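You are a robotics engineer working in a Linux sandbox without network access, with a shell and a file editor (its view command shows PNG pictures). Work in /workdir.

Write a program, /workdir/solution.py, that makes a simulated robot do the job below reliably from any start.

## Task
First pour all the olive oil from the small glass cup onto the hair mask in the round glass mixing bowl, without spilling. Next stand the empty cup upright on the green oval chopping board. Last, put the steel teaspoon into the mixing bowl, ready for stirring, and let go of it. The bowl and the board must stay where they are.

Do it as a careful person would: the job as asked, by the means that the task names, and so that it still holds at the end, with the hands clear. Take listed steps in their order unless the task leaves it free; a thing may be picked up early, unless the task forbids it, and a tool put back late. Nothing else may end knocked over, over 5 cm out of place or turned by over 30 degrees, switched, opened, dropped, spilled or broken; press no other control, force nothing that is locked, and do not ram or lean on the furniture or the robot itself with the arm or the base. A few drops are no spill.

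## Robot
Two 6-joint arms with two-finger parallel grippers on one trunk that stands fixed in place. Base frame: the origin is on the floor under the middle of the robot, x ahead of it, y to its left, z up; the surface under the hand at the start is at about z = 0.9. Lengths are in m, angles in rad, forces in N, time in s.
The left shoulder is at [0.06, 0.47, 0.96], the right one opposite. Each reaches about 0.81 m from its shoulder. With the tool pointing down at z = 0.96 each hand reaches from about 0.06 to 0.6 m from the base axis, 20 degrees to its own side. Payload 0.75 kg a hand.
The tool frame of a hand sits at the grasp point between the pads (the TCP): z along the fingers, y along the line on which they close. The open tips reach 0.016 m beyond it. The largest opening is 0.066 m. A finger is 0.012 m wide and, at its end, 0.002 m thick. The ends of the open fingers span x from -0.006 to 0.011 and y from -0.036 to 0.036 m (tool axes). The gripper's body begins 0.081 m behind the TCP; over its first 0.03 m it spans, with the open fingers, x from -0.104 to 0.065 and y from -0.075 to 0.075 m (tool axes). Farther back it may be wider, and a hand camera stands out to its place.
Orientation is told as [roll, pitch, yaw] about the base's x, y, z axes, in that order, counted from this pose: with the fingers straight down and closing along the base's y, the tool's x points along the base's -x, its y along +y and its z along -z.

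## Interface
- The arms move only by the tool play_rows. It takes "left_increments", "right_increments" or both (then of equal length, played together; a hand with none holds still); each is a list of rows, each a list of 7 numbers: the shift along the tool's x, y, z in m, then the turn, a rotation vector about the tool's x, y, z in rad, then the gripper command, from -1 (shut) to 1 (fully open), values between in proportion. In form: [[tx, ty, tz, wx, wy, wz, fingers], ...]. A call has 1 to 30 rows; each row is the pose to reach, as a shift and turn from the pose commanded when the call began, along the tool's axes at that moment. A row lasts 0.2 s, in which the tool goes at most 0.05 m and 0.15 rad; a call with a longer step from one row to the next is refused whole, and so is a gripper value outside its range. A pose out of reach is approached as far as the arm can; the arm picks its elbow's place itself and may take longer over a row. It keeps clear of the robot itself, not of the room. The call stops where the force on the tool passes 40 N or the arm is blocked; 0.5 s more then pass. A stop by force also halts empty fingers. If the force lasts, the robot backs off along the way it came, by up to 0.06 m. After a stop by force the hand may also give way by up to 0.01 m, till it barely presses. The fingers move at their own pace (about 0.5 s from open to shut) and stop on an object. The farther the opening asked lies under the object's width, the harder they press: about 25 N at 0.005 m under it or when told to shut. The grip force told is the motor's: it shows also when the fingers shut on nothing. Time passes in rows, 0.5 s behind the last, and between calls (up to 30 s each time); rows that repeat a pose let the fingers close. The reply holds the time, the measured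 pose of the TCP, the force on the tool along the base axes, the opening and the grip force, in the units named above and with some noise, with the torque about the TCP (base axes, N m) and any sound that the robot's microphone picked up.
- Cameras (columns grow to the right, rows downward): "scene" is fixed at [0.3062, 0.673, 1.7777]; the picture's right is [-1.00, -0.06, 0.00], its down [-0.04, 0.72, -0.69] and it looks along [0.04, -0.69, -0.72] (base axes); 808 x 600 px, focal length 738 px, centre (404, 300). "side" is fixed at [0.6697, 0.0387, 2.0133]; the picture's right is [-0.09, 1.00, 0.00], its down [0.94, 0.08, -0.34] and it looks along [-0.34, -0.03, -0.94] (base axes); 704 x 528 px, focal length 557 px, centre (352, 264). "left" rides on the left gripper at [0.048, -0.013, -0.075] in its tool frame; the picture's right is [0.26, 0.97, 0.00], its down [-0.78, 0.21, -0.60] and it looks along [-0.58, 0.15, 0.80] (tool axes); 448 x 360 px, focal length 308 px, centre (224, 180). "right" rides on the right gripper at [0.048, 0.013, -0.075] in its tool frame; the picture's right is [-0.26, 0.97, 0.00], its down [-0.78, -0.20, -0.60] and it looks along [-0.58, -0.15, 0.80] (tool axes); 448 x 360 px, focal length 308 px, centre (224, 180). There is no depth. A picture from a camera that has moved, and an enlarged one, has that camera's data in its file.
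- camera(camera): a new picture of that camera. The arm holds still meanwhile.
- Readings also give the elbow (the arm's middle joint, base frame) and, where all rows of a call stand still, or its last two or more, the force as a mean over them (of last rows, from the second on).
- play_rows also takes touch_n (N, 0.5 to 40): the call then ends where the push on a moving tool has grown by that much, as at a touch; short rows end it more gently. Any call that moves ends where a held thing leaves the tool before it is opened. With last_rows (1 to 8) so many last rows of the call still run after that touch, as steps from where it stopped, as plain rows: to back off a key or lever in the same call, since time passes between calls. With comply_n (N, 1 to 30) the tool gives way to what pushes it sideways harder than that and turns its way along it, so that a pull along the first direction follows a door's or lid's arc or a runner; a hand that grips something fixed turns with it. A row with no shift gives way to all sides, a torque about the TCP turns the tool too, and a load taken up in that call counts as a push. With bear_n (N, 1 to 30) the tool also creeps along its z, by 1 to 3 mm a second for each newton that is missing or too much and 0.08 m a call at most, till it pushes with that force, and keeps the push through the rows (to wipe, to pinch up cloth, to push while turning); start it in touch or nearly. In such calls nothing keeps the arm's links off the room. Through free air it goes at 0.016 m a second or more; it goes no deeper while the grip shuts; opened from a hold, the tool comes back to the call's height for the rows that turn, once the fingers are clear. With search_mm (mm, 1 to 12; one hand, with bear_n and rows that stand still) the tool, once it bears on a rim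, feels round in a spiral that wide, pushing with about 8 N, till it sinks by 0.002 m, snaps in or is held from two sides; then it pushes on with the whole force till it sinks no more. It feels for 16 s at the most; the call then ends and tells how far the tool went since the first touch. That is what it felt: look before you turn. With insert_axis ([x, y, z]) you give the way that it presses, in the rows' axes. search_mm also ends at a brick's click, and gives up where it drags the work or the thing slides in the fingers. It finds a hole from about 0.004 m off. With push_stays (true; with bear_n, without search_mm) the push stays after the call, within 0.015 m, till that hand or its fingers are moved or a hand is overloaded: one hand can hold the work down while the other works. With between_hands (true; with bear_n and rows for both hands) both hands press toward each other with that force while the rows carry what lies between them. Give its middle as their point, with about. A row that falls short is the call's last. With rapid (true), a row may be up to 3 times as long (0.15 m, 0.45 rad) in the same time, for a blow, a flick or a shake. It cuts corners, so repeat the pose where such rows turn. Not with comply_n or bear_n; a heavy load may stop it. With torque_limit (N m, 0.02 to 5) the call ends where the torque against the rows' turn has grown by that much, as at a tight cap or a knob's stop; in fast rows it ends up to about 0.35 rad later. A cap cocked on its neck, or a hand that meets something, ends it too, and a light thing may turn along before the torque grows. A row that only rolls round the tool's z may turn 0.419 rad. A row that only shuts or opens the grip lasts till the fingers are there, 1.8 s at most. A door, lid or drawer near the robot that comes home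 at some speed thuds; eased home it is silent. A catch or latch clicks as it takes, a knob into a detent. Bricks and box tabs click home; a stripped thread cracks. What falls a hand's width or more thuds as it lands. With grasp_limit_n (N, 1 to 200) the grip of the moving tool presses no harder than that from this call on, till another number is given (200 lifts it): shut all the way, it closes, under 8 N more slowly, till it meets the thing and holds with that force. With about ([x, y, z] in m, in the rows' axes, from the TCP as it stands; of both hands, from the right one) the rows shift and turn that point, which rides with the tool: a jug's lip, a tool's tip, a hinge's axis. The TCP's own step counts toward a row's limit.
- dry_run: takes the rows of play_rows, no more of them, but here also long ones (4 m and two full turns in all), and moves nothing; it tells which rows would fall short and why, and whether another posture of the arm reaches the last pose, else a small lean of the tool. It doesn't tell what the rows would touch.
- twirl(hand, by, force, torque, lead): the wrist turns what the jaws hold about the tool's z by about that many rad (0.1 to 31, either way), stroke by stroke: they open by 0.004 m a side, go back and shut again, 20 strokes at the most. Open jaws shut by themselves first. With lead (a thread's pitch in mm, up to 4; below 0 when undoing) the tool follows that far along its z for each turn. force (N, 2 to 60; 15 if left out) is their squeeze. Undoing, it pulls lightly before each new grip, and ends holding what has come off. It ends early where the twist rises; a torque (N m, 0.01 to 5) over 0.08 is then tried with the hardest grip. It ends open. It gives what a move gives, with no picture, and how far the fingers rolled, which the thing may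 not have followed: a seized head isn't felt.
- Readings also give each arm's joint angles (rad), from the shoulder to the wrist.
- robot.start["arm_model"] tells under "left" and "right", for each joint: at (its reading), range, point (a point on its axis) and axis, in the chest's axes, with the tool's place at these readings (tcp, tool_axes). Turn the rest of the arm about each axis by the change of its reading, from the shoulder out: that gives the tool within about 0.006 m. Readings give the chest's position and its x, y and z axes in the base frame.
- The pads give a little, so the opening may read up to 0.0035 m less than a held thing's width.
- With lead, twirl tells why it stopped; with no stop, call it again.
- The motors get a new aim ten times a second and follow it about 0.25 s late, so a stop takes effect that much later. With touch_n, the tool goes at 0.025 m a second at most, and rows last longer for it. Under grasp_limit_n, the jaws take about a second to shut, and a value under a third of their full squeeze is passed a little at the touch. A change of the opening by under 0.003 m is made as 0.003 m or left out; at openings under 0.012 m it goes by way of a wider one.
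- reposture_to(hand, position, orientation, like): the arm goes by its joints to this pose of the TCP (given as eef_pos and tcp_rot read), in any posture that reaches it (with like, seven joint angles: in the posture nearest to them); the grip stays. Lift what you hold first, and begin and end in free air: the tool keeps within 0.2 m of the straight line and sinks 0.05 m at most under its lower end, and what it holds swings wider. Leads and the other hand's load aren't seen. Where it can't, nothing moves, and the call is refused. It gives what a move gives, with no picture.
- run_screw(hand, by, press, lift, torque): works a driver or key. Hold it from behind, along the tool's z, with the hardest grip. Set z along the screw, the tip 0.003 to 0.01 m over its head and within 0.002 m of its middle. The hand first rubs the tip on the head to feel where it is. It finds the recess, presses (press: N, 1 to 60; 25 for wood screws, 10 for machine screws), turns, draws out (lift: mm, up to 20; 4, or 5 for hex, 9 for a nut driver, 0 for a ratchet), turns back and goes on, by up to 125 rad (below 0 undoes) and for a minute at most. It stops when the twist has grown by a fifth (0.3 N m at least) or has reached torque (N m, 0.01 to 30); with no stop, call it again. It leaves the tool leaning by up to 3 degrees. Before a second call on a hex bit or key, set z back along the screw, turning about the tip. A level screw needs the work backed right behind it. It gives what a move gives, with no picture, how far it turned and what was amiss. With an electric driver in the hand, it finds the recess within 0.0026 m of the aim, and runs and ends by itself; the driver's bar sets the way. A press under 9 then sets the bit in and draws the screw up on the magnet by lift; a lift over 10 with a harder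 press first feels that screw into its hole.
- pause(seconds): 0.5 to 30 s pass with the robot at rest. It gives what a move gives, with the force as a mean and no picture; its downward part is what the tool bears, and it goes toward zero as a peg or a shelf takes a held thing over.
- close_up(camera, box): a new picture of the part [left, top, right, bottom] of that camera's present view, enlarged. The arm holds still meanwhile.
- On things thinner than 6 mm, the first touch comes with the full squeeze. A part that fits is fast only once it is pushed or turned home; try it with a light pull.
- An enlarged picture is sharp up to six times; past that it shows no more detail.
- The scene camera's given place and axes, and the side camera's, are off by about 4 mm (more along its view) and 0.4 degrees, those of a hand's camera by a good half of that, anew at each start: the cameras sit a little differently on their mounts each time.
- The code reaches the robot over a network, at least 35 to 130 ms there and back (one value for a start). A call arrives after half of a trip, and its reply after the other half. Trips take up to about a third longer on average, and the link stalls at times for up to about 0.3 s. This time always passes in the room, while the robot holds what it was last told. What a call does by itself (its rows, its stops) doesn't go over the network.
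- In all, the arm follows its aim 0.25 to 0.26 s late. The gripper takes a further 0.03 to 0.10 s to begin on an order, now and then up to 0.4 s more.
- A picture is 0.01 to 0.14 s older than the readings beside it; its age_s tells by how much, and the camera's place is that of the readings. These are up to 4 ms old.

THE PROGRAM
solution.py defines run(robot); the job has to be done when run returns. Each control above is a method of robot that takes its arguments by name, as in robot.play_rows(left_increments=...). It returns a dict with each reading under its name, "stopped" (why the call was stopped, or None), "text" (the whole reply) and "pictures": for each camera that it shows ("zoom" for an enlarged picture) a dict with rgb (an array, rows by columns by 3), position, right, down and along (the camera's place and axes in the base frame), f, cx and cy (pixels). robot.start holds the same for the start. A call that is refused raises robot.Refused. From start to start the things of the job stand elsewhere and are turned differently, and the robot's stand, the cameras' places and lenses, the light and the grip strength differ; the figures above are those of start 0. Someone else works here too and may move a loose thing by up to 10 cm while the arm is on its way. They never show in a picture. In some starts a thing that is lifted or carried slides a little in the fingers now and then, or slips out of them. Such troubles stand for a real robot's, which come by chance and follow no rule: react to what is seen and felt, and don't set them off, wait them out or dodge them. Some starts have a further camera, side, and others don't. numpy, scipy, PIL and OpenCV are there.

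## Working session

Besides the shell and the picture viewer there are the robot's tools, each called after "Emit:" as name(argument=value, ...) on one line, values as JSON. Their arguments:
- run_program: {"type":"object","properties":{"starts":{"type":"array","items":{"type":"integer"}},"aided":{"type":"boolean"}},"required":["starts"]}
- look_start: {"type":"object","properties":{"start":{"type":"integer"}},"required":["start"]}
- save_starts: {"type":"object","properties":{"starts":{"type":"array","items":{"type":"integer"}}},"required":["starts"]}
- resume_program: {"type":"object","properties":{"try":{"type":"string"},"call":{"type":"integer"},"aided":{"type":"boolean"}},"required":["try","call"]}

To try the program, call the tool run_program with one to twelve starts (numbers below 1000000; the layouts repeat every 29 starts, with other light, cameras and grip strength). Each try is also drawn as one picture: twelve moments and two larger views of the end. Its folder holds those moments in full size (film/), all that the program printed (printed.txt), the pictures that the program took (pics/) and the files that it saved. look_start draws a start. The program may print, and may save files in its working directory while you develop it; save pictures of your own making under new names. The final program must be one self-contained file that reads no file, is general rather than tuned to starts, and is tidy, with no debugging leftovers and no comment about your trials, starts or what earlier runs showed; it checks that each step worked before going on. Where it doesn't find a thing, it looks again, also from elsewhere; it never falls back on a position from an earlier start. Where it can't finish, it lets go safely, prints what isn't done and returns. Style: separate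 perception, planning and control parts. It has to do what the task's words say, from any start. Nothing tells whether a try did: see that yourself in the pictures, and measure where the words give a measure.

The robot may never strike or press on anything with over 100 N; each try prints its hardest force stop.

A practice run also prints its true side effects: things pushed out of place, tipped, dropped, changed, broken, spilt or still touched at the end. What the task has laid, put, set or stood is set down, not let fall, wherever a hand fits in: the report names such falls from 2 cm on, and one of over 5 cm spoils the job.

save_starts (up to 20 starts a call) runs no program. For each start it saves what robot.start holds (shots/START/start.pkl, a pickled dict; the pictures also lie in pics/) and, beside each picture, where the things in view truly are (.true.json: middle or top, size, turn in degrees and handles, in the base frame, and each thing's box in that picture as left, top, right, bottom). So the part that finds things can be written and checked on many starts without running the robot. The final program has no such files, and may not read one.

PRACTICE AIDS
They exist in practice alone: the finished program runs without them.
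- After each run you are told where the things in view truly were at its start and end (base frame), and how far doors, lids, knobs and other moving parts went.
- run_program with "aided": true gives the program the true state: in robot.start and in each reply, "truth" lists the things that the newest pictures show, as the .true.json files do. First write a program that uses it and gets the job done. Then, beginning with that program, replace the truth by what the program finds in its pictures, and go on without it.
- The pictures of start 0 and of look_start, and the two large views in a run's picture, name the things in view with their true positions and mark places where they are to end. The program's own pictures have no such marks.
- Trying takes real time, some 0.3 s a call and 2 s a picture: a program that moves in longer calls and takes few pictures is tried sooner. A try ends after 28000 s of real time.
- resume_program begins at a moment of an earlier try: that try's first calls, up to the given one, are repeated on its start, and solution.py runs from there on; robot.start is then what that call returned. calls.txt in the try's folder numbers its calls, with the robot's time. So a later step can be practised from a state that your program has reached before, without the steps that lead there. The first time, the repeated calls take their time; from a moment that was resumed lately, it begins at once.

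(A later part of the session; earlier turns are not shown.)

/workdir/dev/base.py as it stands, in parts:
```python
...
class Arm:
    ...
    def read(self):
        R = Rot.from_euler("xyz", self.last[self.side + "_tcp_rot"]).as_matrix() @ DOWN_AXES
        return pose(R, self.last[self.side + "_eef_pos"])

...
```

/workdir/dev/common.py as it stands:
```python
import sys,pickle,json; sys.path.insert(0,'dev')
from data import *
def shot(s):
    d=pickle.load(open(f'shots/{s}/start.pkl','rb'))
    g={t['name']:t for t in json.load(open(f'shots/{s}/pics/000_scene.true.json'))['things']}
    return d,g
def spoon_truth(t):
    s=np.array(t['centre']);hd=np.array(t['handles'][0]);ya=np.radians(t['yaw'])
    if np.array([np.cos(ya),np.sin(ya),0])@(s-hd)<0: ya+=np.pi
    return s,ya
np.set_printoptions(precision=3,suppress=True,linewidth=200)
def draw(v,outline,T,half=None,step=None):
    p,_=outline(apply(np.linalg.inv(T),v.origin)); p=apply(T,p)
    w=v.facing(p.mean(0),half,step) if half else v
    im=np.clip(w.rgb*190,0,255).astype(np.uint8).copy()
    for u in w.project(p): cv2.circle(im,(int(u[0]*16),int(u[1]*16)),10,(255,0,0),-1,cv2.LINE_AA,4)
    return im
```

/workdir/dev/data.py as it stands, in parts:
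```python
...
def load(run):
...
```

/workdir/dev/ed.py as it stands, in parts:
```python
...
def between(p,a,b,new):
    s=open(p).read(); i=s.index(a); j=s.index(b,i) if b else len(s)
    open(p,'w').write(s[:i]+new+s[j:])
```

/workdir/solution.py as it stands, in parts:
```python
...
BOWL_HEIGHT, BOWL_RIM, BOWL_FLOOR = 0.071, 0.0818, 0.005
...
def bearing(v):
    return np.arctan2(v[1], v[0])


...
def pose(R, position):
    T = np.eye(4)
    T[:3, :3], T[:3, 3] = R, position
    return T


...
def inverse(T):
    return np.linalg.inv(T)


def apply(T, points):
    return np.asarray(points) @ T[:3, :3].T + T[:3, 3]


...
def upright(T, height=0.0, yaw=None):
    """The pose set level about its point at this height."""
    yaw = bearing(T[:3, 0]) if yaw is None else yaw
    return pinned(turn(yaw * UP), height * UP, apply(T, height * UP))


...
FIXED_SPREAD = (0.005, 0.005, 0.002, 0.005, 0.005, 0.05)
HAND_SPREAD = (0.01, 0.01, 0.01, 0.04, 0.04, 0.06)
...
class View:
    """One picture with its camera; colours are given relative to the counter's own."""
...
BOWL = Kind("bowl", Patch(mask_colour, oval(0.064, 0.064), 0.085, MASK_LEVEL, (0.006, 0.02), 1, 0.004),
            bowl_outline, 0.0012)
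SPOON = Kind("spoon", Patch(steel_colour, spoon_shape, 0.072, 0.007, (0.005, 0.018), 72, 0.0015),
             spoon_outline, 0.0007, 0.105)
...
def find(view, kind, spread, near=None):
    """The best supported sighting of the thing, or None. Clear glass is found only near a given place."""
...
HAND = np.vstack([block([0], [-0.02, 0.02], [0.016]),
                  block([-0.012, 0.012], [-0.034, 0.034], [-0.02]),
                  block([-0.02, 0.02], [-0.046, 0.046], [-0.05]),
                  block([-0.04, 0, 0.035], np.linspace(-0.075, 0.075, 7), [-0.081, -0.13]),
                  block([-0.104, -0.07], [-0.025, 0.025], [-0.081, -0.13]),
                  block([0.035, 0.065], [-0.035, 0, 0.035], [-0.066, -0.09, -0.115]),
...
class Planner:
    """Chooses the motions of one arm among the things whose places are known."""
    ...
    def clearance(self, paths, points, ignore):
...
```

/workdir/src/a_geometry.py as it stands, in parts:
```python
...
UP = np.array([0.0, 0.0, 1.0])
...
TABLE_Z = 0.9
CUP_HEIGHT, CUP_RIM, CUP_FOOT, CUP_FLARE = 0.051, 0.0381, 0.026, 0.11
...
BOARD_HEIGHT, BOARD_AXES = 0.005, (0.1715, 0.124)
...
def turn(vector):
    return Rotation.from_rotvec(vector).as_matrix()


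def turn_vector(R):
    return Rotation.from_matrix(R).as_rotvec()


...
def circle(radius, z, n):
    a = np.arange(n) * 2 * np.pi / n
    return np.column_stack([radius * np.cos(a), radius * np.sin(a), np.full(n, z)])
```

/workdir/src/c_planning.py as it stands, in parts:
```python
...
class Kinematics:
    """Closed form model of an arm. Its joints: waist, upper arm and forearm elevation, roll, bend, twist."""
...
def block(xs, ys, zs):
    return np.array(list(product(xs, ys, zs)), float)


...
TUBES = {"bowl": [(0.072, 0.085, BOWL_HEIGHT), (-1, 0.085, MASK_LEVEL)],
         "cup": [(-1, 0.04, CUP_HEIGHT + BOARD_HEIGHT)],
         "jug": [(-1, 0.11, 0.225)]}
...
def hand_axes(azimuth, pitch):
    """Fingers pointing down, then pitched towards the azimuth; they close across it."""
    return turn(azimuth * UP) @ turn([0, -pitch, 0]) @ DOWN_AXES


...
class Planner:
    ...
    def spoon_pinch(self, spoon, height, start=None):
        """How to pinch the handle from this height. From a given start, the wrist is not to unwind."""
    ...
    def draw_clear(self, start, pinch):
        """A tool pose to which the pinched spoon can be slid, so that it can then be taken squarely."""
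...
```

View /workdir/runs/033_start200/film.png

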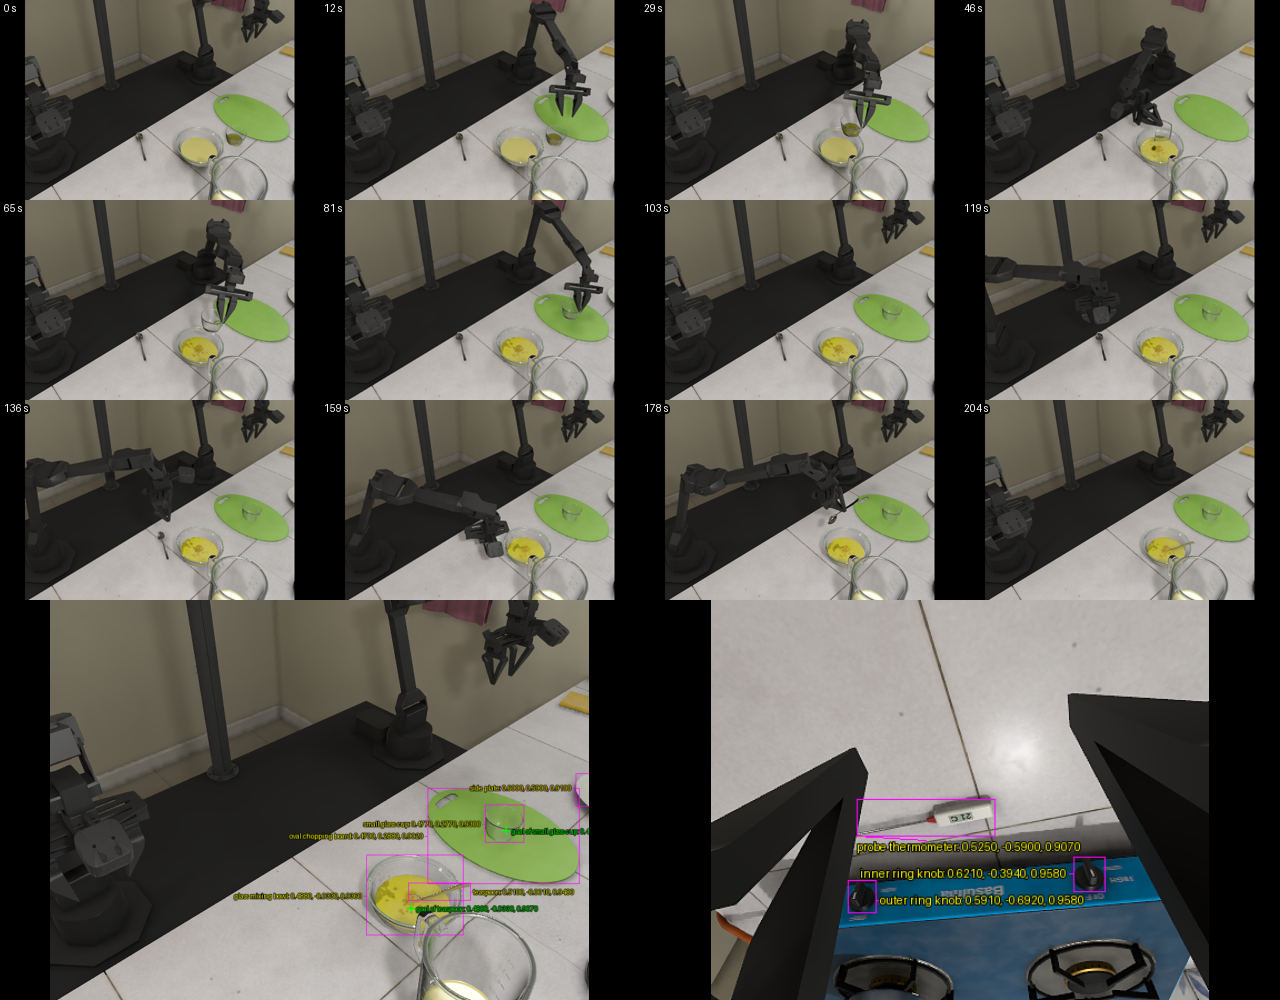

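```bash
cd /workdir/runs/033_start200; ls . film pics; cut -c1-200 calls.txt | head -130
```

```text
.:
calls.txt
film
film.png
pics
printed.txt
solution.py

film:
00_0s.png
01_12s.png
02_29s.png
03_46s.png
04_65s.png
05_81s.png
06_103s.png
07_119s.png
08_136s.png
09_159s.png
10_178s.png
11_204s.png

pics:
000_left.json
000_left.png
000_right.json
000_right.png
000_scene.json
000_scene.png
000_side.json
000_side.png
001_scene.json
001_scene.png
002_side.json
002_side.png
005_left.json
005_left.png
007_left.json
007_left.png
012_left.json
012_left.png
014_left.json
014_left.png
017_left.json
017_left.png
024_left.json
024_left.png
027_scene.json
027_scene.png
028_side.json
028_side.png
029_left.json
029_left.png
049_scene.json
049_scene.png
050_side.json
050_side.png
055_left.json
055_left.png
077_left.json
077_left.png
080_scene.json
080_scene.png
081_side.json
081_side.png
082_scene.json
082_scene.png
083_side.json
083_side.png
086_right.json
086_right.png
088_right.json
088_right.png
091_right.json
091_right.png
094_right.json
094_right.png
098_scene.json
098_scene.png
099_side.json
099_side.png
102_right.json
102_right.png
104_right.json
104_right.png
107_right.json
107_right.png
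111_right.json
111_right.png
115_right.json
115_right.png
120_right.json
120_right.png
125_right.json
125_right.png
129_scene.json
129_scene.png
130_side.json
130_side.png
131_scene.json
131_scene.png
132_side.json
132_side.png
134_right.json
134_right.png
136_scene.json
136_scene.png
137_side.json
137_side.png
138_right.json
138_right.png
147_right.json
147_right.png
1 0.1 s camera
2 0.3 s camera
3 5.9 s play_rows
4 6.0 s camera
5 8.0 s play_rows
6 8.1 s camera
7 10.2 s play_rows
8 11.9 s play_rows
9 13.1 s play_rows
10 13.2 s camera
11 15.1 s play_rows
12 15.2 s camera
13 17.3 s play_rows
14 17.4 s camera
15 18.4 s play_rows
16 19.2 s play_rows
17 21.1 s play_rows
18 22.9 s play_rows
19 24.3 s play_rows
20 24.4 s camera
21 28.5 s play_rows
22 28.6 s camera
23 28.8 s camera
24 32.1 s camera
25 34.4 s play_rows
26 36.4 s play_rows
27 38.4 s play_rows
28 40.4 s play_rows
29 42.4 s play_rows
30 44.4 s play_rows
31 46.4 s play_rows
32 48.5 s play_rows
33 50.1 s play_rows
34 54.7 s pause
35 56.1 s play_rows
36 57.3 s play_rows
37 63.9 s play_rows
38 64.8 s play_rows
39 64.9 s camera
40 65.0 s camera
41 70.7 s play_rows
42 72.1 s play_rows
43 72.9 s play_rows
44 73.0 s camera
45 74.3 s play_rows
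46 75.8 s play_rows
47 76.8 s play_rows
48 77.8 s play_rows
49 78.8 s play_rows
50 79.8 s play_rows
51 80.8 s play_rows
52 81.9 s play_rows
53 82.9 s play_rows
54 83.9 s play_rows
55 84.9 s play_rows
56 85.8 s play_rows
57 86.6 s play_rows
58 88.6 s play_rows
59 90.8 s play_rows
60 91.9 s play_rows
61 94.1 s play_rows
62 94.2 s camera
63 103.0 s play_rows
64 103.2 s camera
65 103.3 s camera
66 103.5 s camera
67 103.7 s camera
68 110.9 s play_rows
69 111.0 s camera
70 113.8 s play_rows
71 113.9 s camera
72 118.8 s play_rows
73 118.9 s camera
74 121.1 s play_rows
75 123.1 s play_rows
76 123.2 s camera
77 126.2 s play_rows
78 127.4 s play_rows
79 127.5 s camera
80 127.7 s camera
81 135.5 s play_rows
82 135.6 s camera
83 137.8 s play_rows
84 137.9 s camera
85 142.8 s play_rows
86 142.9 s camera
87 145.2 s play_rows
88 147.2 s play_rows
89 148.2 s play_rows
90 148.3 s camera
91 150.4 s play_rows
92 151.6 s play_rows
93 151.8 s camera
94 152.6 s play_rows
95 153.6 s play_rows
96 154.6 s play_rows
97 155.6 s play_rows
98 155.7 s camera
99 157.6 s play_rows
100 159.4 s play_rows
101 160.4 s play_rows
102 160.5 s camera
103 167.7 s play_rows
104 169.7 s play_rows
105 169.8 s camera
106 170.0 s camera
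107 172.2 s camera
108 172.4 s camera
109 175.0 s play_rows
110 175.1 s camera
111 178.3 s play_rows
112 178.4 s camera
113 178.6 s camera
114 180.8 s camera
115 189.2 s play_rows
116 192.0 s play_rows
117 193.1 s play_rows
118 195.3 s play_rows
119 197.7 s play_rows
120 199.5 s play_rows
121 199.7 s camera
122 203.9 s play_rows
```

```bash
cd /workdir/runs/033_start200; python3 - <<'E'
from PIL import Image, ImageDraw
import json
ims=[]
for f in ['film/07_119s.png','film/08_136s.png','film/09_159s.png','film/10_178s.png']:
    im=Image.open(f).convert('RGB'); print(im.size)
    w,h=im.size
    im=im.crop((int(w*.3),int(h*.45),int(w*.85),int(h*.95))).resize((600,408),Image.LANCZOS); ImageDraw.Draw(im).text((4,4),f,fill='red'); ims.append(im)
for f in ['104_right','107_right','111_right','115_right','120_right','125_right']:
    im=Image.open(f'pics/{f}.png').convert('RGB').resize((400,321)); ImageDraw.Draw(im).text((4,4),f,fill='red'); ims.append(im)
    j=json.load(open(f'pics/{f}.json')); print(f,{k:j[k] for k in j if k in('position','along','right')})
S=Image.new('RGB',(1200,816+642))
for i,im in enumerate(ims[:4]): S.paste(im,((i%2)*600,(i//2)*408))
for i,im in enumerate(ims[4:]): S.paste(im,((i%3)*400,816+(i//3)*321))
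S.save('/workdir/dev/t.png')
E
```

```text
(640, 400)
(640, 400)
(640, 400)
(640, 400)
104_right {'position': [0.2375, -0.2385, 1.092], 'right': [-0.5845, 0.809, 0.0615], 'along': [0.6144, 0.4909, -0.6177]}
107_right {'position': [0.3121, -0.0856, 1.1095], 'right': [0.6521, 0.7541, -0.078], 'along': [0.2175, -0.2845, -0.9337]}
111_right {'position': [0.3593, -0.1106, 1.0359], 'right': [0.6518, 0.7512, -0.1041], 'along': [0.0805, -0.205, -0.9755]}
115_right {'position': [0.347, -0.1026, 1.0046], 'right': [0.6417, 0.7611, -0.0936], 'along': [0.2072, -0.2897, -0.9344]}
120_right {'position': [0.3473, -0.1024, 1.0045], 'right': [0.642, 0.7615, -0.0895], 'along': [0.2102, -0.287, -0.9346]}
125_right {'position': [0.347, -0.1022, 1.0439], 'right': [0.64, 0.7627, -0.0928], 'along': [0.2072, -0.2877, -0.935]}
```

View /workdir/dev/t.png

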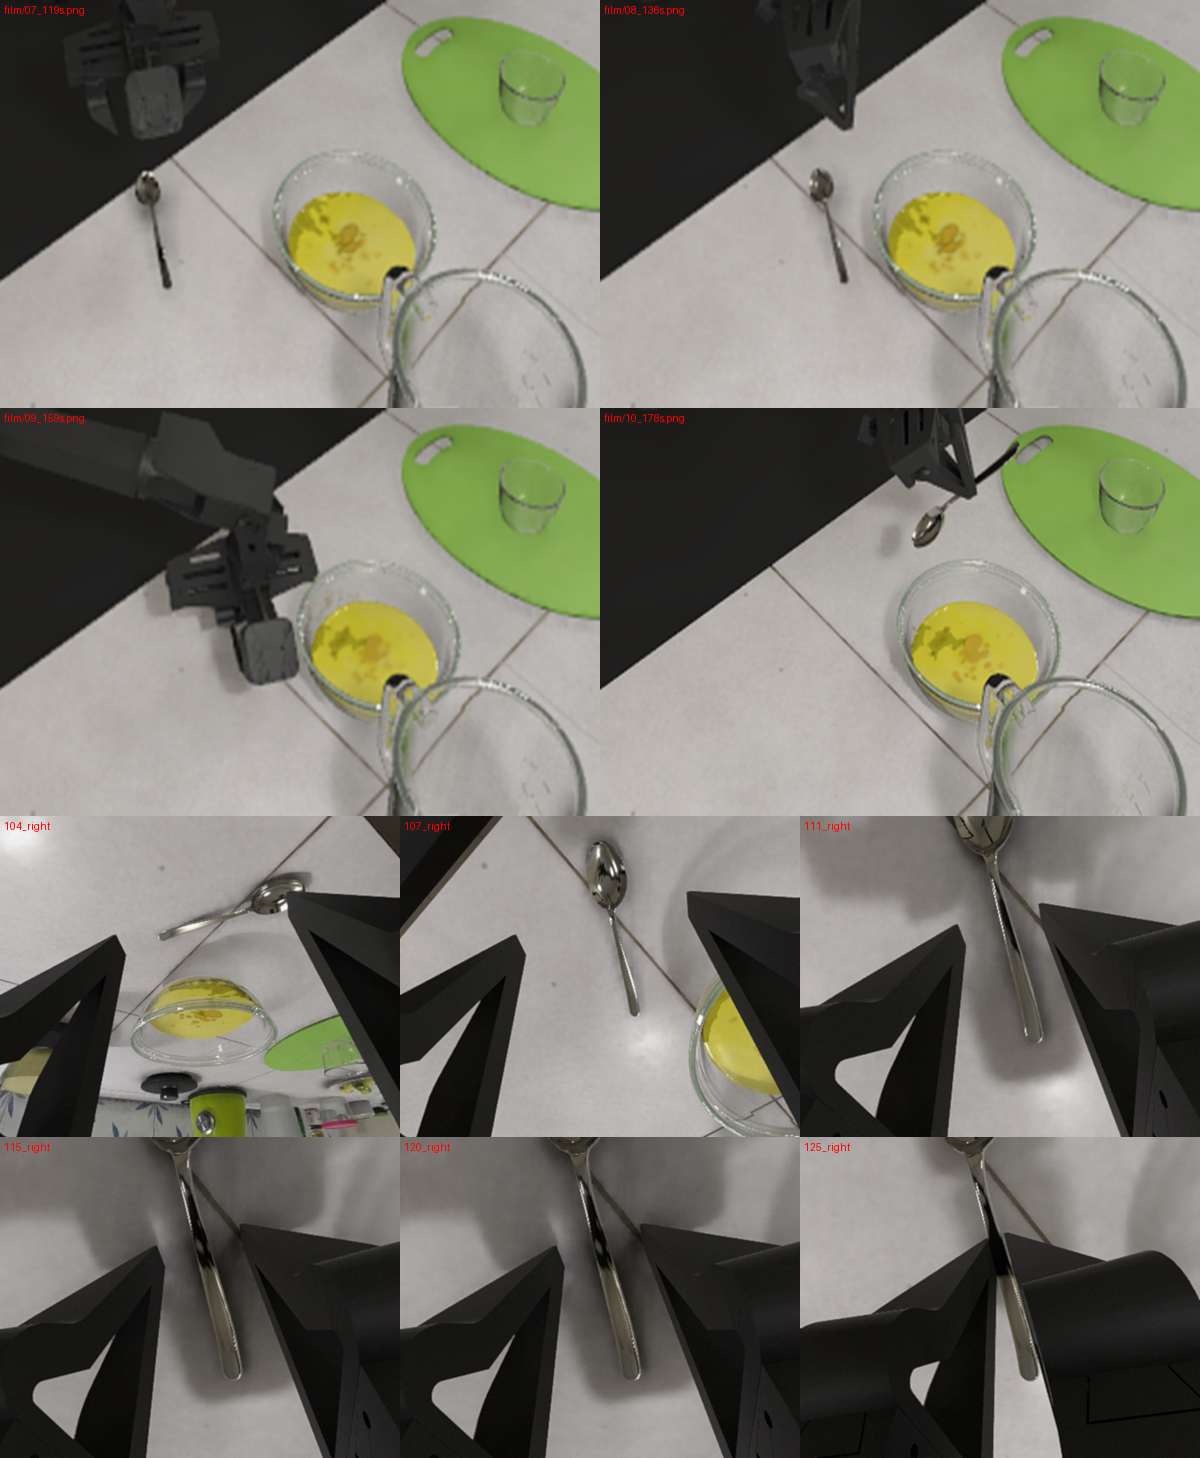

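```bash
cd /workdir; cat dev/x_resume.py; cat runs/033_start200/pics/115_right.json; python3 - <<'E'
import json, numpy as np
from PIL import Image
exec(open('/workdir/solution.py').read())
np.set_printoptions(precision=4,suppress=True,linewidth=160)
P='/workdir/runs/033_start200/pics/'
def pic(n):
    j=json.load(open(P+n+'.json')); j['rgb']=np.array(Image.open(P+n+'.png').convert('RGB')); return j
C=pose(Rotation.from_matrix(np.array([[-0.26,0.97,0],[-0.78,-0.2,-0.6],[-0.58,-0.15,0.8]]).T).as_matrix(),[0.048,0.013,-0.075])
for n in ['107_right','111_right','115_right','120_right','125_right']:
    v=View(pic(n)); T=pose(v.axes,v.origin)@inverse(C)
    W=apply(T,HAND); r=np.linalg.norm(W[:,:2]-[0.47,-0.05],axis=1)
    pl=Planner(None,{'bowl':pose(np.eye(3),[0.47,-0.05,0.9])})
    g=[pl.clearance(T,HAND[i:i+1],('counter',)) for i in range(len(HAND))]; i=np.argmin(g)
    print(n,T[:3,3],'z',T[:3,2],'x',T[:3,0],'gap',round(float(g[i]),4),HAND[i],W[i],r[i].round(4))
for n in ['082_scene','083_side','098_scene','099_side','129_scene','130_side','131_scene','132_side']:
    s=find(View(pic(n)),BOWL,FIXED_SPREAD); print(n,s and (round(s.merit,3),s.pose[:3,3]))
for n in ['086_right','088_right','102_right','104_right','107_right']:
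    v=View(pic(n))
    s=find(v,BOWL,HAND_SPREAD,pose(np.eye(3),[.47,-.05,.9])); print(n,'bowl',s and (round(s.merit,3),s.pose[:3,3],upright(s.pose,BOWL_HEIGHT)[:3,3]))
    s=find(v,SPOON,HAND_SPREAD,pose(np.eye(3),[.34,-.15,.9])); print(n,'spoon',s and (round(s.merit,3),s.pose[:3,3],np.degrees(bearing(s.pose[:3,0]))))
E
```

```text
import json
def _run(robot):
    robot.start.setdefault("arm_model", json.loads('{"left": {"at": [0.00122, -0.3379, 0.0, 1.58458, -0.0014, 1.90049, -0.00367], "range": [[-3.05433, 3.05433], [-1.81514, 1.22173], [0.0, 0.0], [0.03491, 3.10669], [-3.05433, 3.05433], [-1.8326, 2.19911], [-3.05433, 3.05433]], "point": [[0.06, 0.47, -0.048], [0.06, 0.47, 0.0], [0.06, 0.47, 0.0], [0.0167, 0.4701, 0.3028], [0.2063, 0.4698, 0.3665], [0.3011, 0.4697, 0.3983], [0.3005, 0.4699, 0.2936]], "axis": [[0.0, 0.0, -1.0], [0.0012, 1.0, 0.0], [0.0, 0.0, 0.0], [0.0012, 1.0, 0.0], [-0.9479, 0.0011, -0.3184], [0.0007, 1.0, 0.0013], [0.0057, -0.0013, 1.0]], "slides": [false, false, false, false, false, false, false], "tcp": [0.3, 0.47, 0.1986], "tool_axes": [[-1.0, 0.0036, 0.0049], [0.0036, 1.0, 0.0013], [-0.0049, 0.0013, -1.0]]}, "right": {"at": [-0.00017, -0.33632, 0.0, 1.58284, 0.00122, 1.90119, -0.00349], "range": [[-3.05433, 3.05433], [-1.81514, 1.22173], [0.0, 0.0], [0.03491, 3.10669], [-3.05433, 3.05433], [-1.8326, 2.19911], [-3.05433, 3.05433]], "point": [[0.06, -0.47, -0.0481], [0.06, -0.47, 0.0], [0.06, -0.47, 0.0], [0.0172, -0.47, 0.3028], [0.2068, -0.47, 0.3666], [0.3015, -0.47, 0.3984], [0.3009, -0.4699, 0.2937]], "axis": [[0.0, 0.0, 1.0], [0.0002, 1.0, 0.0], [0.0, 0.0, 0.0], [0.0002, 1.0, 0.0], [0.9479, -0.0002, 0.3187], [-0.0002, 1.0, 0.0011], [-0.006, 0.0011, -1.0]], "slides": [false, false, false, false, false, false, false], "tcp": [0.3004, -0.4698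, 0.1987], "tool_axes": [[-1.0, -0.0029, 0.0052], [-0.0029, 1.0, 0.0011], [-0.0052, 0.0011, -1.0]]}}'))
    robot.start.setdefault("chest position", [-0.0001, -0.0001, 0.9598])
    robot.start["pictures"] = {"scene": None}
    job = Job(robot); arm = job.right
    arm.opening = 0; arm.pickup = arm.tool
    job.survey(BOWL, BOARD, SPOON); job.step_back(arm, False)
    print(job.attempt(job.put_spoon, arm))
{"position": [0.347, -0.1026, 1.0046], "right": [0.6417, 0.7611, -0.0936], "down": [0.7384, -0.5802, 0.3437], "along": [0.2072, -0.2897, -0.9344], "f": 308.0, "cx": 224.0, "cy": 180.0, "age_s": 0.031}107_right [ 0.3277 -0.1084  1.0239] z [-0.2601  0.1267 -0.9572] x [-0.8543  0.4318  0.2893] gap 0.0688 [0.    0.02  0.016] [ 0.3326 -0.0885  1.0085] 0.1427
111_right [ 0.3625 -0.1261  0.9473] z [-0.3864  0.2116 -0.8977] x [-0.7966  0.4141  0.4405] gap 0.0076 [-0.012  0.034 -0.02 ] [ 0.3956 -0.1052  0.9603] 0.0926
115_right [ 0.3617 -0.126   0.9189] z [-0.2755  0.1155 -0.9543] x [-0.8552  0.424   0.2982] gap -0.0033 [-0.02   0.046 -0.05 ] [ 0.4128 -0.0989  0.9599] 0.0753
120_right [ 0.3622 -0.1255  0.9188] z [-0.2726  0.1183 -0.9548] x [-0.8561  0.423   0.2968] gap -0.0027 [-0.02   0.046 -0.05 ] [ 0.4132 -0.0986  0.96  ] 0.0747
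125_right [ 0.3617 -0.1254  0.9582] z [-0.2764  0.1165 -0.9539] x [-0.8559  0.4216  0.2995] gap 0.0088 [-0.012  0.034 -0.02 ] [ 0.3923 -0.1022  0.9731] 0.0936
082_scene (0.149, array([ 0.4728, -0.058 ,  0.9006]))
083_side (0.185, array([ 0.4703, -0.0516,  0.9028]))
098_scene (0.15, array([ 0.4729, -0.0581,  0.9009]))
099_side (0.189, array([ 0.4703, -0.0517,  0.9022]))
129_scene (0.152, array([ 0.4908, -0.0406,  0.9   ]))
130_side (0.115, array([ 0.488 , -0.0338,  0.9014]))
131_scene (0.153, array([ 0.4913, -0.0419,  0.9011]))
132_side (0.119, array([ 0.4879, -0.0339,  0.9016]))
086_right bowl (0.198, array([ 0.4669, -0.0551,  0.8915]), array([ 0.4683, -0.0541,  0.8914]))
086_right spoon None
088_right bowl (0.153, array([ 0.4565, -0.0636,  0.889 ]), array([ 0.4596, -0.0621,  0.8889]))
088_right spoon (0.145, array([ 0.296 , -0.1817,  0.8881]), np.float64(151.2366202318071))
102_right bowl (0.197, array([ 0.468 , -0.0543,  0.8907]), array([ 0.4691, -0.0519,  0.8907]))
102_right spoon None
104_right bowl (0.154, array([ 0.4655, -0.0598,  0.8889]), array([ 0.4676, -0.0579,  0.8888]))
104_right spoon (0.159, array([ 0.3472, -0.1164,  0.8913]), np.float64(152.55080675073665))
107_right bowl None
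107_right spoon (0.146, array([ 0.3465, -0.1174,  0.8971]), np.float64(152.34646618321432))
```

```bash
cd /workdir; cp -r src dev/src_bak_033; cat dev/t_plan.py; echo ------; cat dev/t_slide.py | head -40; echo ------; cut -c1-260 dev/x_drop.py; echo -----; cat dev/ed.py; ls dev
```

```text
for f in 'a_geometry c_planning'.split(): exec(open(f'src/{f}.py').read())
exec(open('dev/common.py').read())
import time
def info(P,c,hold):
    c=np.array(c); low=[apply(T@hold.pose,BODIES[hold.name])[:,2].min()-.9 for T in c]
    q=P.kin.joints(c)
    return f"room {P.kin.room(c).min():.1f} clr {P.clearance(c,body(hold),(hold.name,'counter')).min()*1000:.0f} low {min(low)*1000:.0f}/{np.median(low)*1000:.0f}/{max(low)*1000:.0f} dq {np.abs(np.diff(q,axis=0)).max():.2f}"
for s in range(29):
    d,g=shot(s)
    P=lambda n,yaw=0:pose(turn(yaw*UP),[*g[n]['centre'][:2],.9])
    sp,ya=spoon_truth(g['teaspoon'])
    places=dict(cup=P('small glass cup'),bowl=P('glass mixing bowl'),board=P('oval chopping board'),spoon=P('teaspoon',ya)); places['jug']=shifted(places['board'],[.213,-.455,0])
    K={a:Kinematics(d['arm_model'][a],np.array(d['chest position'])) for a in('left','right')}
    L,R=Planner(K['left'],places),Planner(K['right'],places)
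    t=time.time(); out=f'{s}'
    try:
        pinch,az=L.cup_pinch(places['cup'],places['bowl']); G=pose(turn(az*UP),places['cup'][:3,3])@pinch; hold=Hold('cup',inverse(pinch))
        path=L.pour(places['bowl'],hold); r=L.kin.room(np.array(path)); C=path[0]@hold.pose
        out+=f" pour {r.min():.1f}@{r.argmin()} lip {np.linalg.norm((apply(C,CUP_LIP)-places['bowl'][:3,3])[:2])*1000:.0f} lean {np.degrees(np.arccos(min(1,C[2,2]))):.0f}"
        for dp in (-.2,.2):
            h2=Hold('cup',pose(turn([0,dp,0]),[0,0,0])@hold.pose); p2=L.pour(places['bowl'],h2); C2=p2[0]@h2.pose
            out+=f" [{L.kin.room(np.array(p2)).min():.1f} {np.linalg.norm((apply(C2,CUP_LIP)-places['bowl'][:3,3])[:2])*1000:.0f} {np.degrees(np.arccos(min(1,C2[2,2]))):.0f} sd{L.kin.room(L.set_down(places['board'],h2)[None])[0]:.1f}]"
        out+=" | "+info(L,L.carry(L.above(G,.04),path[0],hold),hold)
        T=L.set_down(places['board'],hold); out+=" | "+info(L,L.carry(path[0],shifted(T,.06*UP),hold),hold)
        places['cup']=places['board']
        pn=R.spoon_pinch(places['spoon'],.07); sp=pn.pose; out+=f" {pn.x} {pn.square} {turn_vector(sp[:3,:3]@hand_axes(np.pi,0).T).round(2)}"; G=places['spoon']@sp; hs=Hold('spoon',inverse(sp))
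        T,_,T0=R.put_in(places['bowl'],hs); out+=' tip %.0f sl %s'%(1000*np.linalg.norm((apply(T0@hs.pose,SPOON_TIP)-places['bowl'][:3,3])[:2]),(1000*R.kin.slack(np.array([T,T0]))).round()); out+=' slope %.0f gap %.0f'%(np.degrees(np.arcsin(-(T0@hs.pose)[2,0])),1000*R.clearance(T0[None],HAND,('counter',))[0])
        out+=" | "+info(R,R.carry(R.above(G,.04),T,hs),hs)
        R.carry(T,R.above(G,.15),hs); R.put_in(places['bowl'],Hold('spoon',pose(turn([0,-.25,0]),[0,0,0])@hs.pose),T);R.put_in(places['bowl'],Hold('spoon',pose(turn([0,.25,0]),[0,0,0])@hs.pose),T); R.carry(shifted(G,.04*UP),shifted(G,.04*UP),hs)
    except Trouble as e: out+=' !!'+str(e)
    print(out,'%.1fs'%(time.time()-t))
------
import sys,glob,re
exec(open('dev/rep.py').read().split("if __name__")[0])
n=0;big=0
for d in sorted(glob.glob('runs/0*/log.pkl')):
    L=pickle.load(open(d,'rb'))
    if 'where' not in L[-1]: continue
    prev=None
    for i,e in enumerate(L):
        if e.get('side')!='right': continue
        t=tr(e,'spoon')
        if not e.get('hold') or not t: prev=None if not e.get('hold') else prev; continue
        T=tool(e,'right'); c=apply(inverse(T),t['centre'])
        exp=np.degrees(np.arccos((T@e['hold'][1])[2,2]))
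        cur=(c,t['tilt']-exp,i)
        w=where(e)
        if w.endswith('lean_spoon>carry'): n+=1
        if prev is not None and (np.linalg.norm(c-prev[0])>.007 or abs(cur[1]-prev[1])>12) and 'touch_down' not in w:
            print(d[5:-8],i,w[-26:],'dc',mm(c-prev[0]),'tilt',t['tilt'],'exp %.0f'%exp,'low below tcp',mm([T[2,3]-t['foot_top_z'][0]]),'w%.1f'%(1000*e['right_grip_width']),'tcpz',mm([T[2,3]]))
        prev=cur
print(n)
------

def _run(robot):
    job = Job(robot); arm = job.right
    job.survey(BOWL, BOARD, CUP, SPOON)
    rnd = np.random.default_rng(int(abs(job.places["bowl"][1, 3]) * 1e5))
    bowl = upright(job.sight(arm, BOWL), BOWL_HEIGHT, 0)
    def pick():
        job.survey(SPOON); job.take_spoon()
    for k in range(9):
        n = len(LOG)
        why = job.attempt(pick, arm)
        if why:
            print("FAILED", k, why); break
        for _ in range(20):
            a = rnd.uniform(-2.3, -1.4)
            p = bowl[:3, 3] + rnd.uniform(0.125, 0.24) * heading(a)
            if p[0] < 0.34 or p[0] > 0.5: continue
            T = pose(turn(rnd.uniform(-np.pi, np.pi) * UP) @ turn([0, rnd.uniform(0, 0.5), 0]), [p[0], p[1], 0.9 + rnd.uniform(0.05, 0.12)]) @ inverse(arm.hold.pose)
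            if arm.plan.kin.room(T[None])[0] < 0.8 or arm.plan.clearance(T[None], body(arm.hold), ("spoon",))[0] < 0.02: continue
            try:
                arm.carry(T); arm.release(0.012)
                arm.plan.places["spoon"] = pose(np.eye(3), [*arm.tool[:2, 3], TABLE_Z])
            except Trouble as t:
                if arm.hold: continue
            break
        job.step_back(arm, False)
    job.attempt(lambda: job.withdraw(arm), arm)
-----
def sub(p,*pairs):
    s=open(p).read()
    for a,b in pairs:
        assert s.count(a)==1,(p,a,s.count(a)); s=s.replace(a,b)
    open(p,'w').write(s)
def between(p,a,b,new):
    s=open(p).read(); i=s.index(a); j=s.index(b,i) if b else len(s)
    open(p,'w').write(s[:i]+new+s[j:])
a.png
b.png
base.py
build.sh
camerr.py
coarse.py
col.py
common.py
data.py
devwrap.py
ed.py
exp1.py
exp2.py
exp3.py
final_033.py
hb.pkl
held.pkl
holds.pkl
logger.py
m_scene_0.png
m_scene_16.png
m_side_0.png
mk_hb.py
mk_held.py
mont.py
o1.txt
percept.py
reach.py
rep.py
show.py
src_bak_024
src_bak_029
src_bak_033
summ.py
t.png
t_106.py
t_25.py
t_acc.py
t_aside.py
t_az.py
t_bs.py
t_cal.py
t_cc.py
t_cl.py
t_coarse.py
t_cp.py
t_cup.py
t_drop.py
t_drop2.py
t_ec.py
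t_false.py
t_find.py
t_fp.py
t_gl.py
t_h.py
t_hang.py
t_hang2.py
t_hang3.py
t_hang4.py
t_hang5.py
t_hang6.py
t_hang7.py
t_hang8.py
t_hb.py
t_hb2.py
t_hc.py
t_held.py
t_hf.py
t_hg.py
t_hs.py
t_hv.py
t_jug.py
t_left.py
t_lk.py
t_neck.py
t_oil.py
t_plan.py
t_plan2.py
t_r1.py
t_rc.py
t_rel.py
t_sg.py
t_sh.py
t_slide.py
t_slips.py
t_sp.py
t_sp2.py
t_sum.py
t_sweep.py
t_td.py
t_x.py
tile.py
view.py
x_cupneg.py
x_drop.py
x_grip.py
x_hang.py
x_resume.py
```

```bash
cd /workdir; python3 dev/t_plan.py > /tmp/plan_old.txt 2>&1; cat > dev/t_200.py <<'E'
import sys
D=sys.argv[1] if len(sys.argv)>1 else 'src'
for f in 'a_geometry c_planning'.split(): exec(open(f'{D}/{f}.py').read())
exec(open('dev/common.py').read())
np.set_printoptions(precision=4,suppress=True,linewidth=160)
d,g=shot(0)
K=Kinematics(d['arm_model']['right'],np.array(d['chest position']))
places=dict(bowl=pose(np.eye(3),[.4691,-.0519,.9]),spoon=pose(turn(np.radians(152.35)*UP),[.3465,-.1174,.9]))
R=Planner(K,places)
def dense():
    out=[]
    for z in np.linspace(-.081,.016,40):
        x=np.interp(z,[-.081,-.05,-.02,.016],[.035,.02,.012,0]); y=np.interp(z,[-.081,-.05,-.02,.016],[.075,.046,.034,.02])
        out.append(block(np.linspace(-x,x,9),[-y,y],[z]))
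    return np.vstack(out)
for h in (.07,.012):
    p=R.spoon_pinch(places['spoon'],h); G=places['spoon']@p.pose
    W=apply(G,dense()); r=np.linalg.norm(W[:,:2]-[.47,-.05],axis=1)
    print(p.x,p.square,turn_vector(p.pose[:3,:3]@hand_axes(np.pi,0).T),'model gap',R.clearance(G,HAND,('counter',)),'least r under the rim',r[W[:,2]<.971].min())
    if not p.square: print('slide to',R.draw_clear(G,p)[:3,3]-G[:3,3])
E
python3 dev/t_200.py
```

```text
-0.012 True [ 0.009  -0.4499  0.0393] model gap 0.001597324186102464 least r under the rim 0.041612143587522465
-0.012 True [ 0.009  -0.4499  0.0393] model gap 0.001597324186102464 least r under the rim 0.041612143587522465
```

```bash
cd /workdir; python3 - <<'E'
exec(open('dev/ed.py').read())
between('src/c_planning.py','HAND = np.vstack([block([0]','BODIES = {','''def taper(zs, half_xs, half_ys, step):
    """Points along the outer faces of the fingers, between the given cross sections."""
    levels = np.linspace(zs[0], zs[-1], int((zs[-1] - zs[0]) / step) + 2)
    return np.vstack([block(np.interp(z, zs, half_xs) * np.array([-1, 0, 1]),
                            np.interp(z, zs, half_ys) * np.array([-1, 1]), [z]) for z in levels])


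HAND = np.vstack([taper([-0.081, -0.05, -0.02, 0.016], [0.03, 0.02, 0.012, 0], [0.075, 0.046, 0.034, 0.02], 0.007),
                  block(np.linspace(-0.04, 0.035, 7), np.linspace(-0.075, 0.075, 11), [-0.081]),
                  block([-0.04, 0, 0.035], np.linspace(-0.075, 0.075, 7), [-0.105, -0.13]),
                  block(np.linspace(-0.104, -0.052, 5), [-0.025, 0, 0.025], [-0.081, -0.13]),
                  block([0.035, 0.05, 0.065], np.linspace(-0.035, 0.035, 5), [-0.066, -0.09, -0.115]),
                  circle(0.04, -0.17, 8), circle(0.04, -0.23, 8)])
''')
between('src/c_planning.py','# Things to keep clear of','# The height of a thing','''# Things to keep clear of, as upright cylinders: radius, height.
OBSTACLES = {"bowl": (0.085, BOWL_HEIGHT), "cup": (0.04, CUP_HEIGHT + BOARD_HEIGHT), "jug": (0.11, 0.225)}

''')
between('src/c_planning.py','        for name, tubes in TUBES.items():','        return np.min(gaps, axis=0)','''        for name, (radius, height) in OBSTACLES.items():
            if name in self.places and name not in ignore:
                aside = np.linalg.norm(world[..., :2] - self.places[name][:2, 3], axis=-1) - radius
                above = world[..., 2] - TABLE_Z - height
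                outside = np.hypot(np.maximum(aside, 0), np.maximum(above, 0))
                gaps.append(outside + np.minimum(np.maximum(aside, above), 0))
''')
E
grep -n "TUBES\|tight" src/*.py; python3 dev/t_200.py; cut -c1-330 /tmp/plan_old.txt | sed 's/.*| \(room [^|]*| room[^|]*\)$/\1/' | head -30
```

```text
src/c_planning.py:278:            tight = max(0, 1 - self.clearance(rest, HAND, ("counter",)) / 0.016)
src/c_planning.py:279:            cost = 0.3 * abs(yaw) + 3 * abs(slope - SPOON_SLOPES[0]) + 20 * short + 8 * tight ** 2
src/c_planning.py:280:            if tight < 1:
-0.025 True [-0.009   0.1498  0.1198] model gap 0.0001434769570890504 least r under the rim 0.0843954012152003
-0.025 True [-0.009   0.1498  0.1198] model gap 0.0001434769570890504 least r under the rim 0.0843954012152003
room 1.1 clr 33 low 60/60/105 dq 0.06 -0.012 True [-0.   -0.15  0.  ] tip 0 sl [ 99. 121.] slope 46 gap 14 | room 1.2 clr 82 low 67/167/189 dq 0.13 2.1s
room 1.1 clr 31 low 60/60/105 dq 0.06 -0.012 True [-0.   -0.15  0.  ] tip 0 sl [54. 67.] slope 46 gap 14 | room 1.4 clr 86 low 101/164/184 dq 0.08 2.2s
room 1.4 clr 30 low 60/60/105 dq 0.05 -0.012 True [-0.   -0.15  0.  ] tip 0 sl [72. 88.] slope 46 gap 14 | room 1.5 clr 86 low 139/177/189 dq 0.09 2.0s
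room 1.1 clr 31 low 60/60/105 dq 0.06 -0.012 True [0. 0. 0.] tip 0 sl [72. 85.] slope 43 gap 12 | room 0.7 clr 72 low 161/183/191 dq 0.09 2.1s
room 1.5 clr 31 low 60/60/105 dq 0.05 -0.012 True [-0.   -0.15  0.  ] tip 0 sl [37. 45.] slope 49 gap 16 | room 0.9 clr 83 low 47/129/169 dq 0.13 2.1s
room 1.1 clr 32 low 58/59/103 dq 0.07 -0.012 True [0. 0. 0.] tip 0 sl [110. 131.] slope 43 gap 12 | room 1.3 clr 88 low 159/194/209 dq 0.08 2.2s
room 1.5 clr 31 low 60/60/105 dq 0.05 -0.012 True [0. 0. 0.] tip 0 sl [42. 50.] slope 43 gap 12 | room 0.8 clr 90 low 161/183/194 dq 0.08 2.1s
room 1.5 clr 31 low 60/60/105 dq 0.05 -0.012 True [-0.   -0.15  0.  ] tip 0 sl [36. 45.] slope 49 gap 16 | room 0.9 clr 83 low 151/166/177 dq 0.11 2.4s
room 1.0 clr 31 low 58/60/103 dq 0.06 -0.012 True [-0.   -0.15  0.  ] tip 0 sl [37. 46.] slope 49 gap 16 | room 0.9 clr 83 low 86/148/172 dq 0.11 2.2s
room 1.2 clr 30 low 60/60/105 dq 0.05 -0.012 True [0. 0. 0.] tip 0 sl [62. 74.] slope 43 gap 12 | room 1.0 clr 33 low 72/168/189 dq 0.08 2.3s
room 1.1 clr 30 low 58/60/103 dq 0.06 -0.012 True [0. 0. 0.] tip 0 sl [100. 118.] slope 43 gap 12 | room 1.5 clr 83 low 159/189/202 dq 0.09 2.1s
room 1.3 clr 30 low 60/60/105 dq 0.05 -0.012 True [-0.   -0.15  0.  ] tip 0 sl [56. 71.] slope 46 gap 14 | room 1.4 clr 86 low 104/164/184 dq 0.09 2.2s
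room 1.3 clr 30 low 60/60/105 dq 0.04 -0.012 True [-0.   -0.15  0.  ] tip 0 sl [73. 91.] slope 46 gap 14 | room 1.7 clr 86 low 151/174/184 dq 0.09 2.4s
room 1.4 clr 31 low 60/60/105 dq 0.04 -0.012 True [-0.   -0.15  0.  ] tip 0 sl [34. 42.] slope 49 gap 16 | room 0.9 clr 83 low 41/151/177 dq 0.09 2.3s
room 1.4 clr 30 low 60/60/105 dq 0.05 -0.012 True [-0.  -0.3  0. ] tip 0 sl [36. 49.] slope 49 gap 17 | room 0.8 clr 81 low 152/182/186 dq 0.11 2.2s
room 1.1 clr 30 low 58/60/103 dq 0.06 -0.012 True [-0.   -0.15  0.  ] tip 0 sl [ 82. 100.] slope 46 gap 14 | room 1.4 clr 62 low 58/165/189 dq 0.09 2.4s
room 1.5 clr 31 low 60/60/105 dq 0.05 -0.012 True [0. 0. 0.] tip 0 sl [42. 50.] slope 43 gap 12 | room 0.7 clr 56 low 161/177/184 dq 0.11 2.1s
room 1.3 clr 30 low 60/60/105 dq 0.05 -0.012 True [-0.   -0.15  0.  ] tip 0 sl [68. 84.] slope 46 gap 14 | room 1.4 clr 86 low 135/177/189 dq 0.08 2.4s
room 1.0 clr 30 low 60/60/105 dq 0.06 -0.012 True [-0.   -0.15  0.  ] tip 0 sl [155. 191.] slope 46 gap 14 | room 2.3 clr 83 low 121/178/197 dq 0.09 2.2s
room 1.5 clr 30 low 60/60/105 dq 0.06 -0.012 True [-0.   -0.15  0.  ] tip 0 sl [116. 141.] slope 46 gap 14 | room 1.2 clr 83 low 145/184/201 dq 0.09 2.2s
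room 1.4 clr 31 low 60/60/105 dq 0.05 -0.012 True [-0.   -0.15  0.  ] tip 0 sl [37. 45.] slope 49 gap 16 | room 0.9 clr 83 low 70/135/169 dq 0.12 2.2s
room 1.6 clr 30 low 60/60/105 dq 0.04 -0.012 True [-0.   -0.15  0.  ] tip 0 sl [53. 67.] slope 46 gap 14 | room 1.4 clr 86 low 146/168/179 dq 0.10 2.3s
room 1.5 clr 31 low 60/60/105 dq 0.05 -0.012 True [-0.   -0.15  0.  ] tip 0 sl [35. 46.] slope 46 gap 14 | room 0.9 clr 86 low 157/174/182 dq 0.11 2.3s
room 1.8 clr 31 low 60/60/105 dq 0.04 -0.012 True [-0.   -0.15  0.  ] tip 0 sl [80. 98.] slope 46 gap 14 | room 0.9 clr 74 low 41/159/186 dq 0.10 2.5s
room 1.4 clr 30 low 60/60/105 dq 0.05 -0.012 True [-0.   -0.15  0.  ] tip 0 sl [66. 82.] slope 46 gap 14 | room 1.2 clr 86 low 133/177/189 dq 0.08 2.2s
room 1.0 clr 30 low 60/60/105 dq 0.06 -0.025 True [0.   0.15 0.  ] tip 8 sl [104. 122.] slope 43 gap 10 | room 0.7 clr 40 low 136/177/189 dq 0.13 2.3s
room 1.1 clr 31 low 60/60/105 dq 0.06 -0.012 True [-0.   -0.15  0.  ] tip 0 sl [54. 67.] slope 46 gap 14 | room 1.2 clr 86 low 136/175/187 dq 0.09 2.2s
room 1.1 clr 31 low 58/59/103 dq 0.07 -0.012 True [-0.   -0.15  0.  ] tip 0 sl [136. 166.] slope 46 gap 14 | room 1.4 clr 83 low 154/192/206 dq 0.08 2.3s
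room 1.5 clr 31 low 60/60/105 dq 0.05 -0.012 True [0. 0. 0.] tip 0 sl [42. 50.] slope 43 gap 12 | room 0.9 clr 90 low 154/181/193 dq 0.08 2.1s
```

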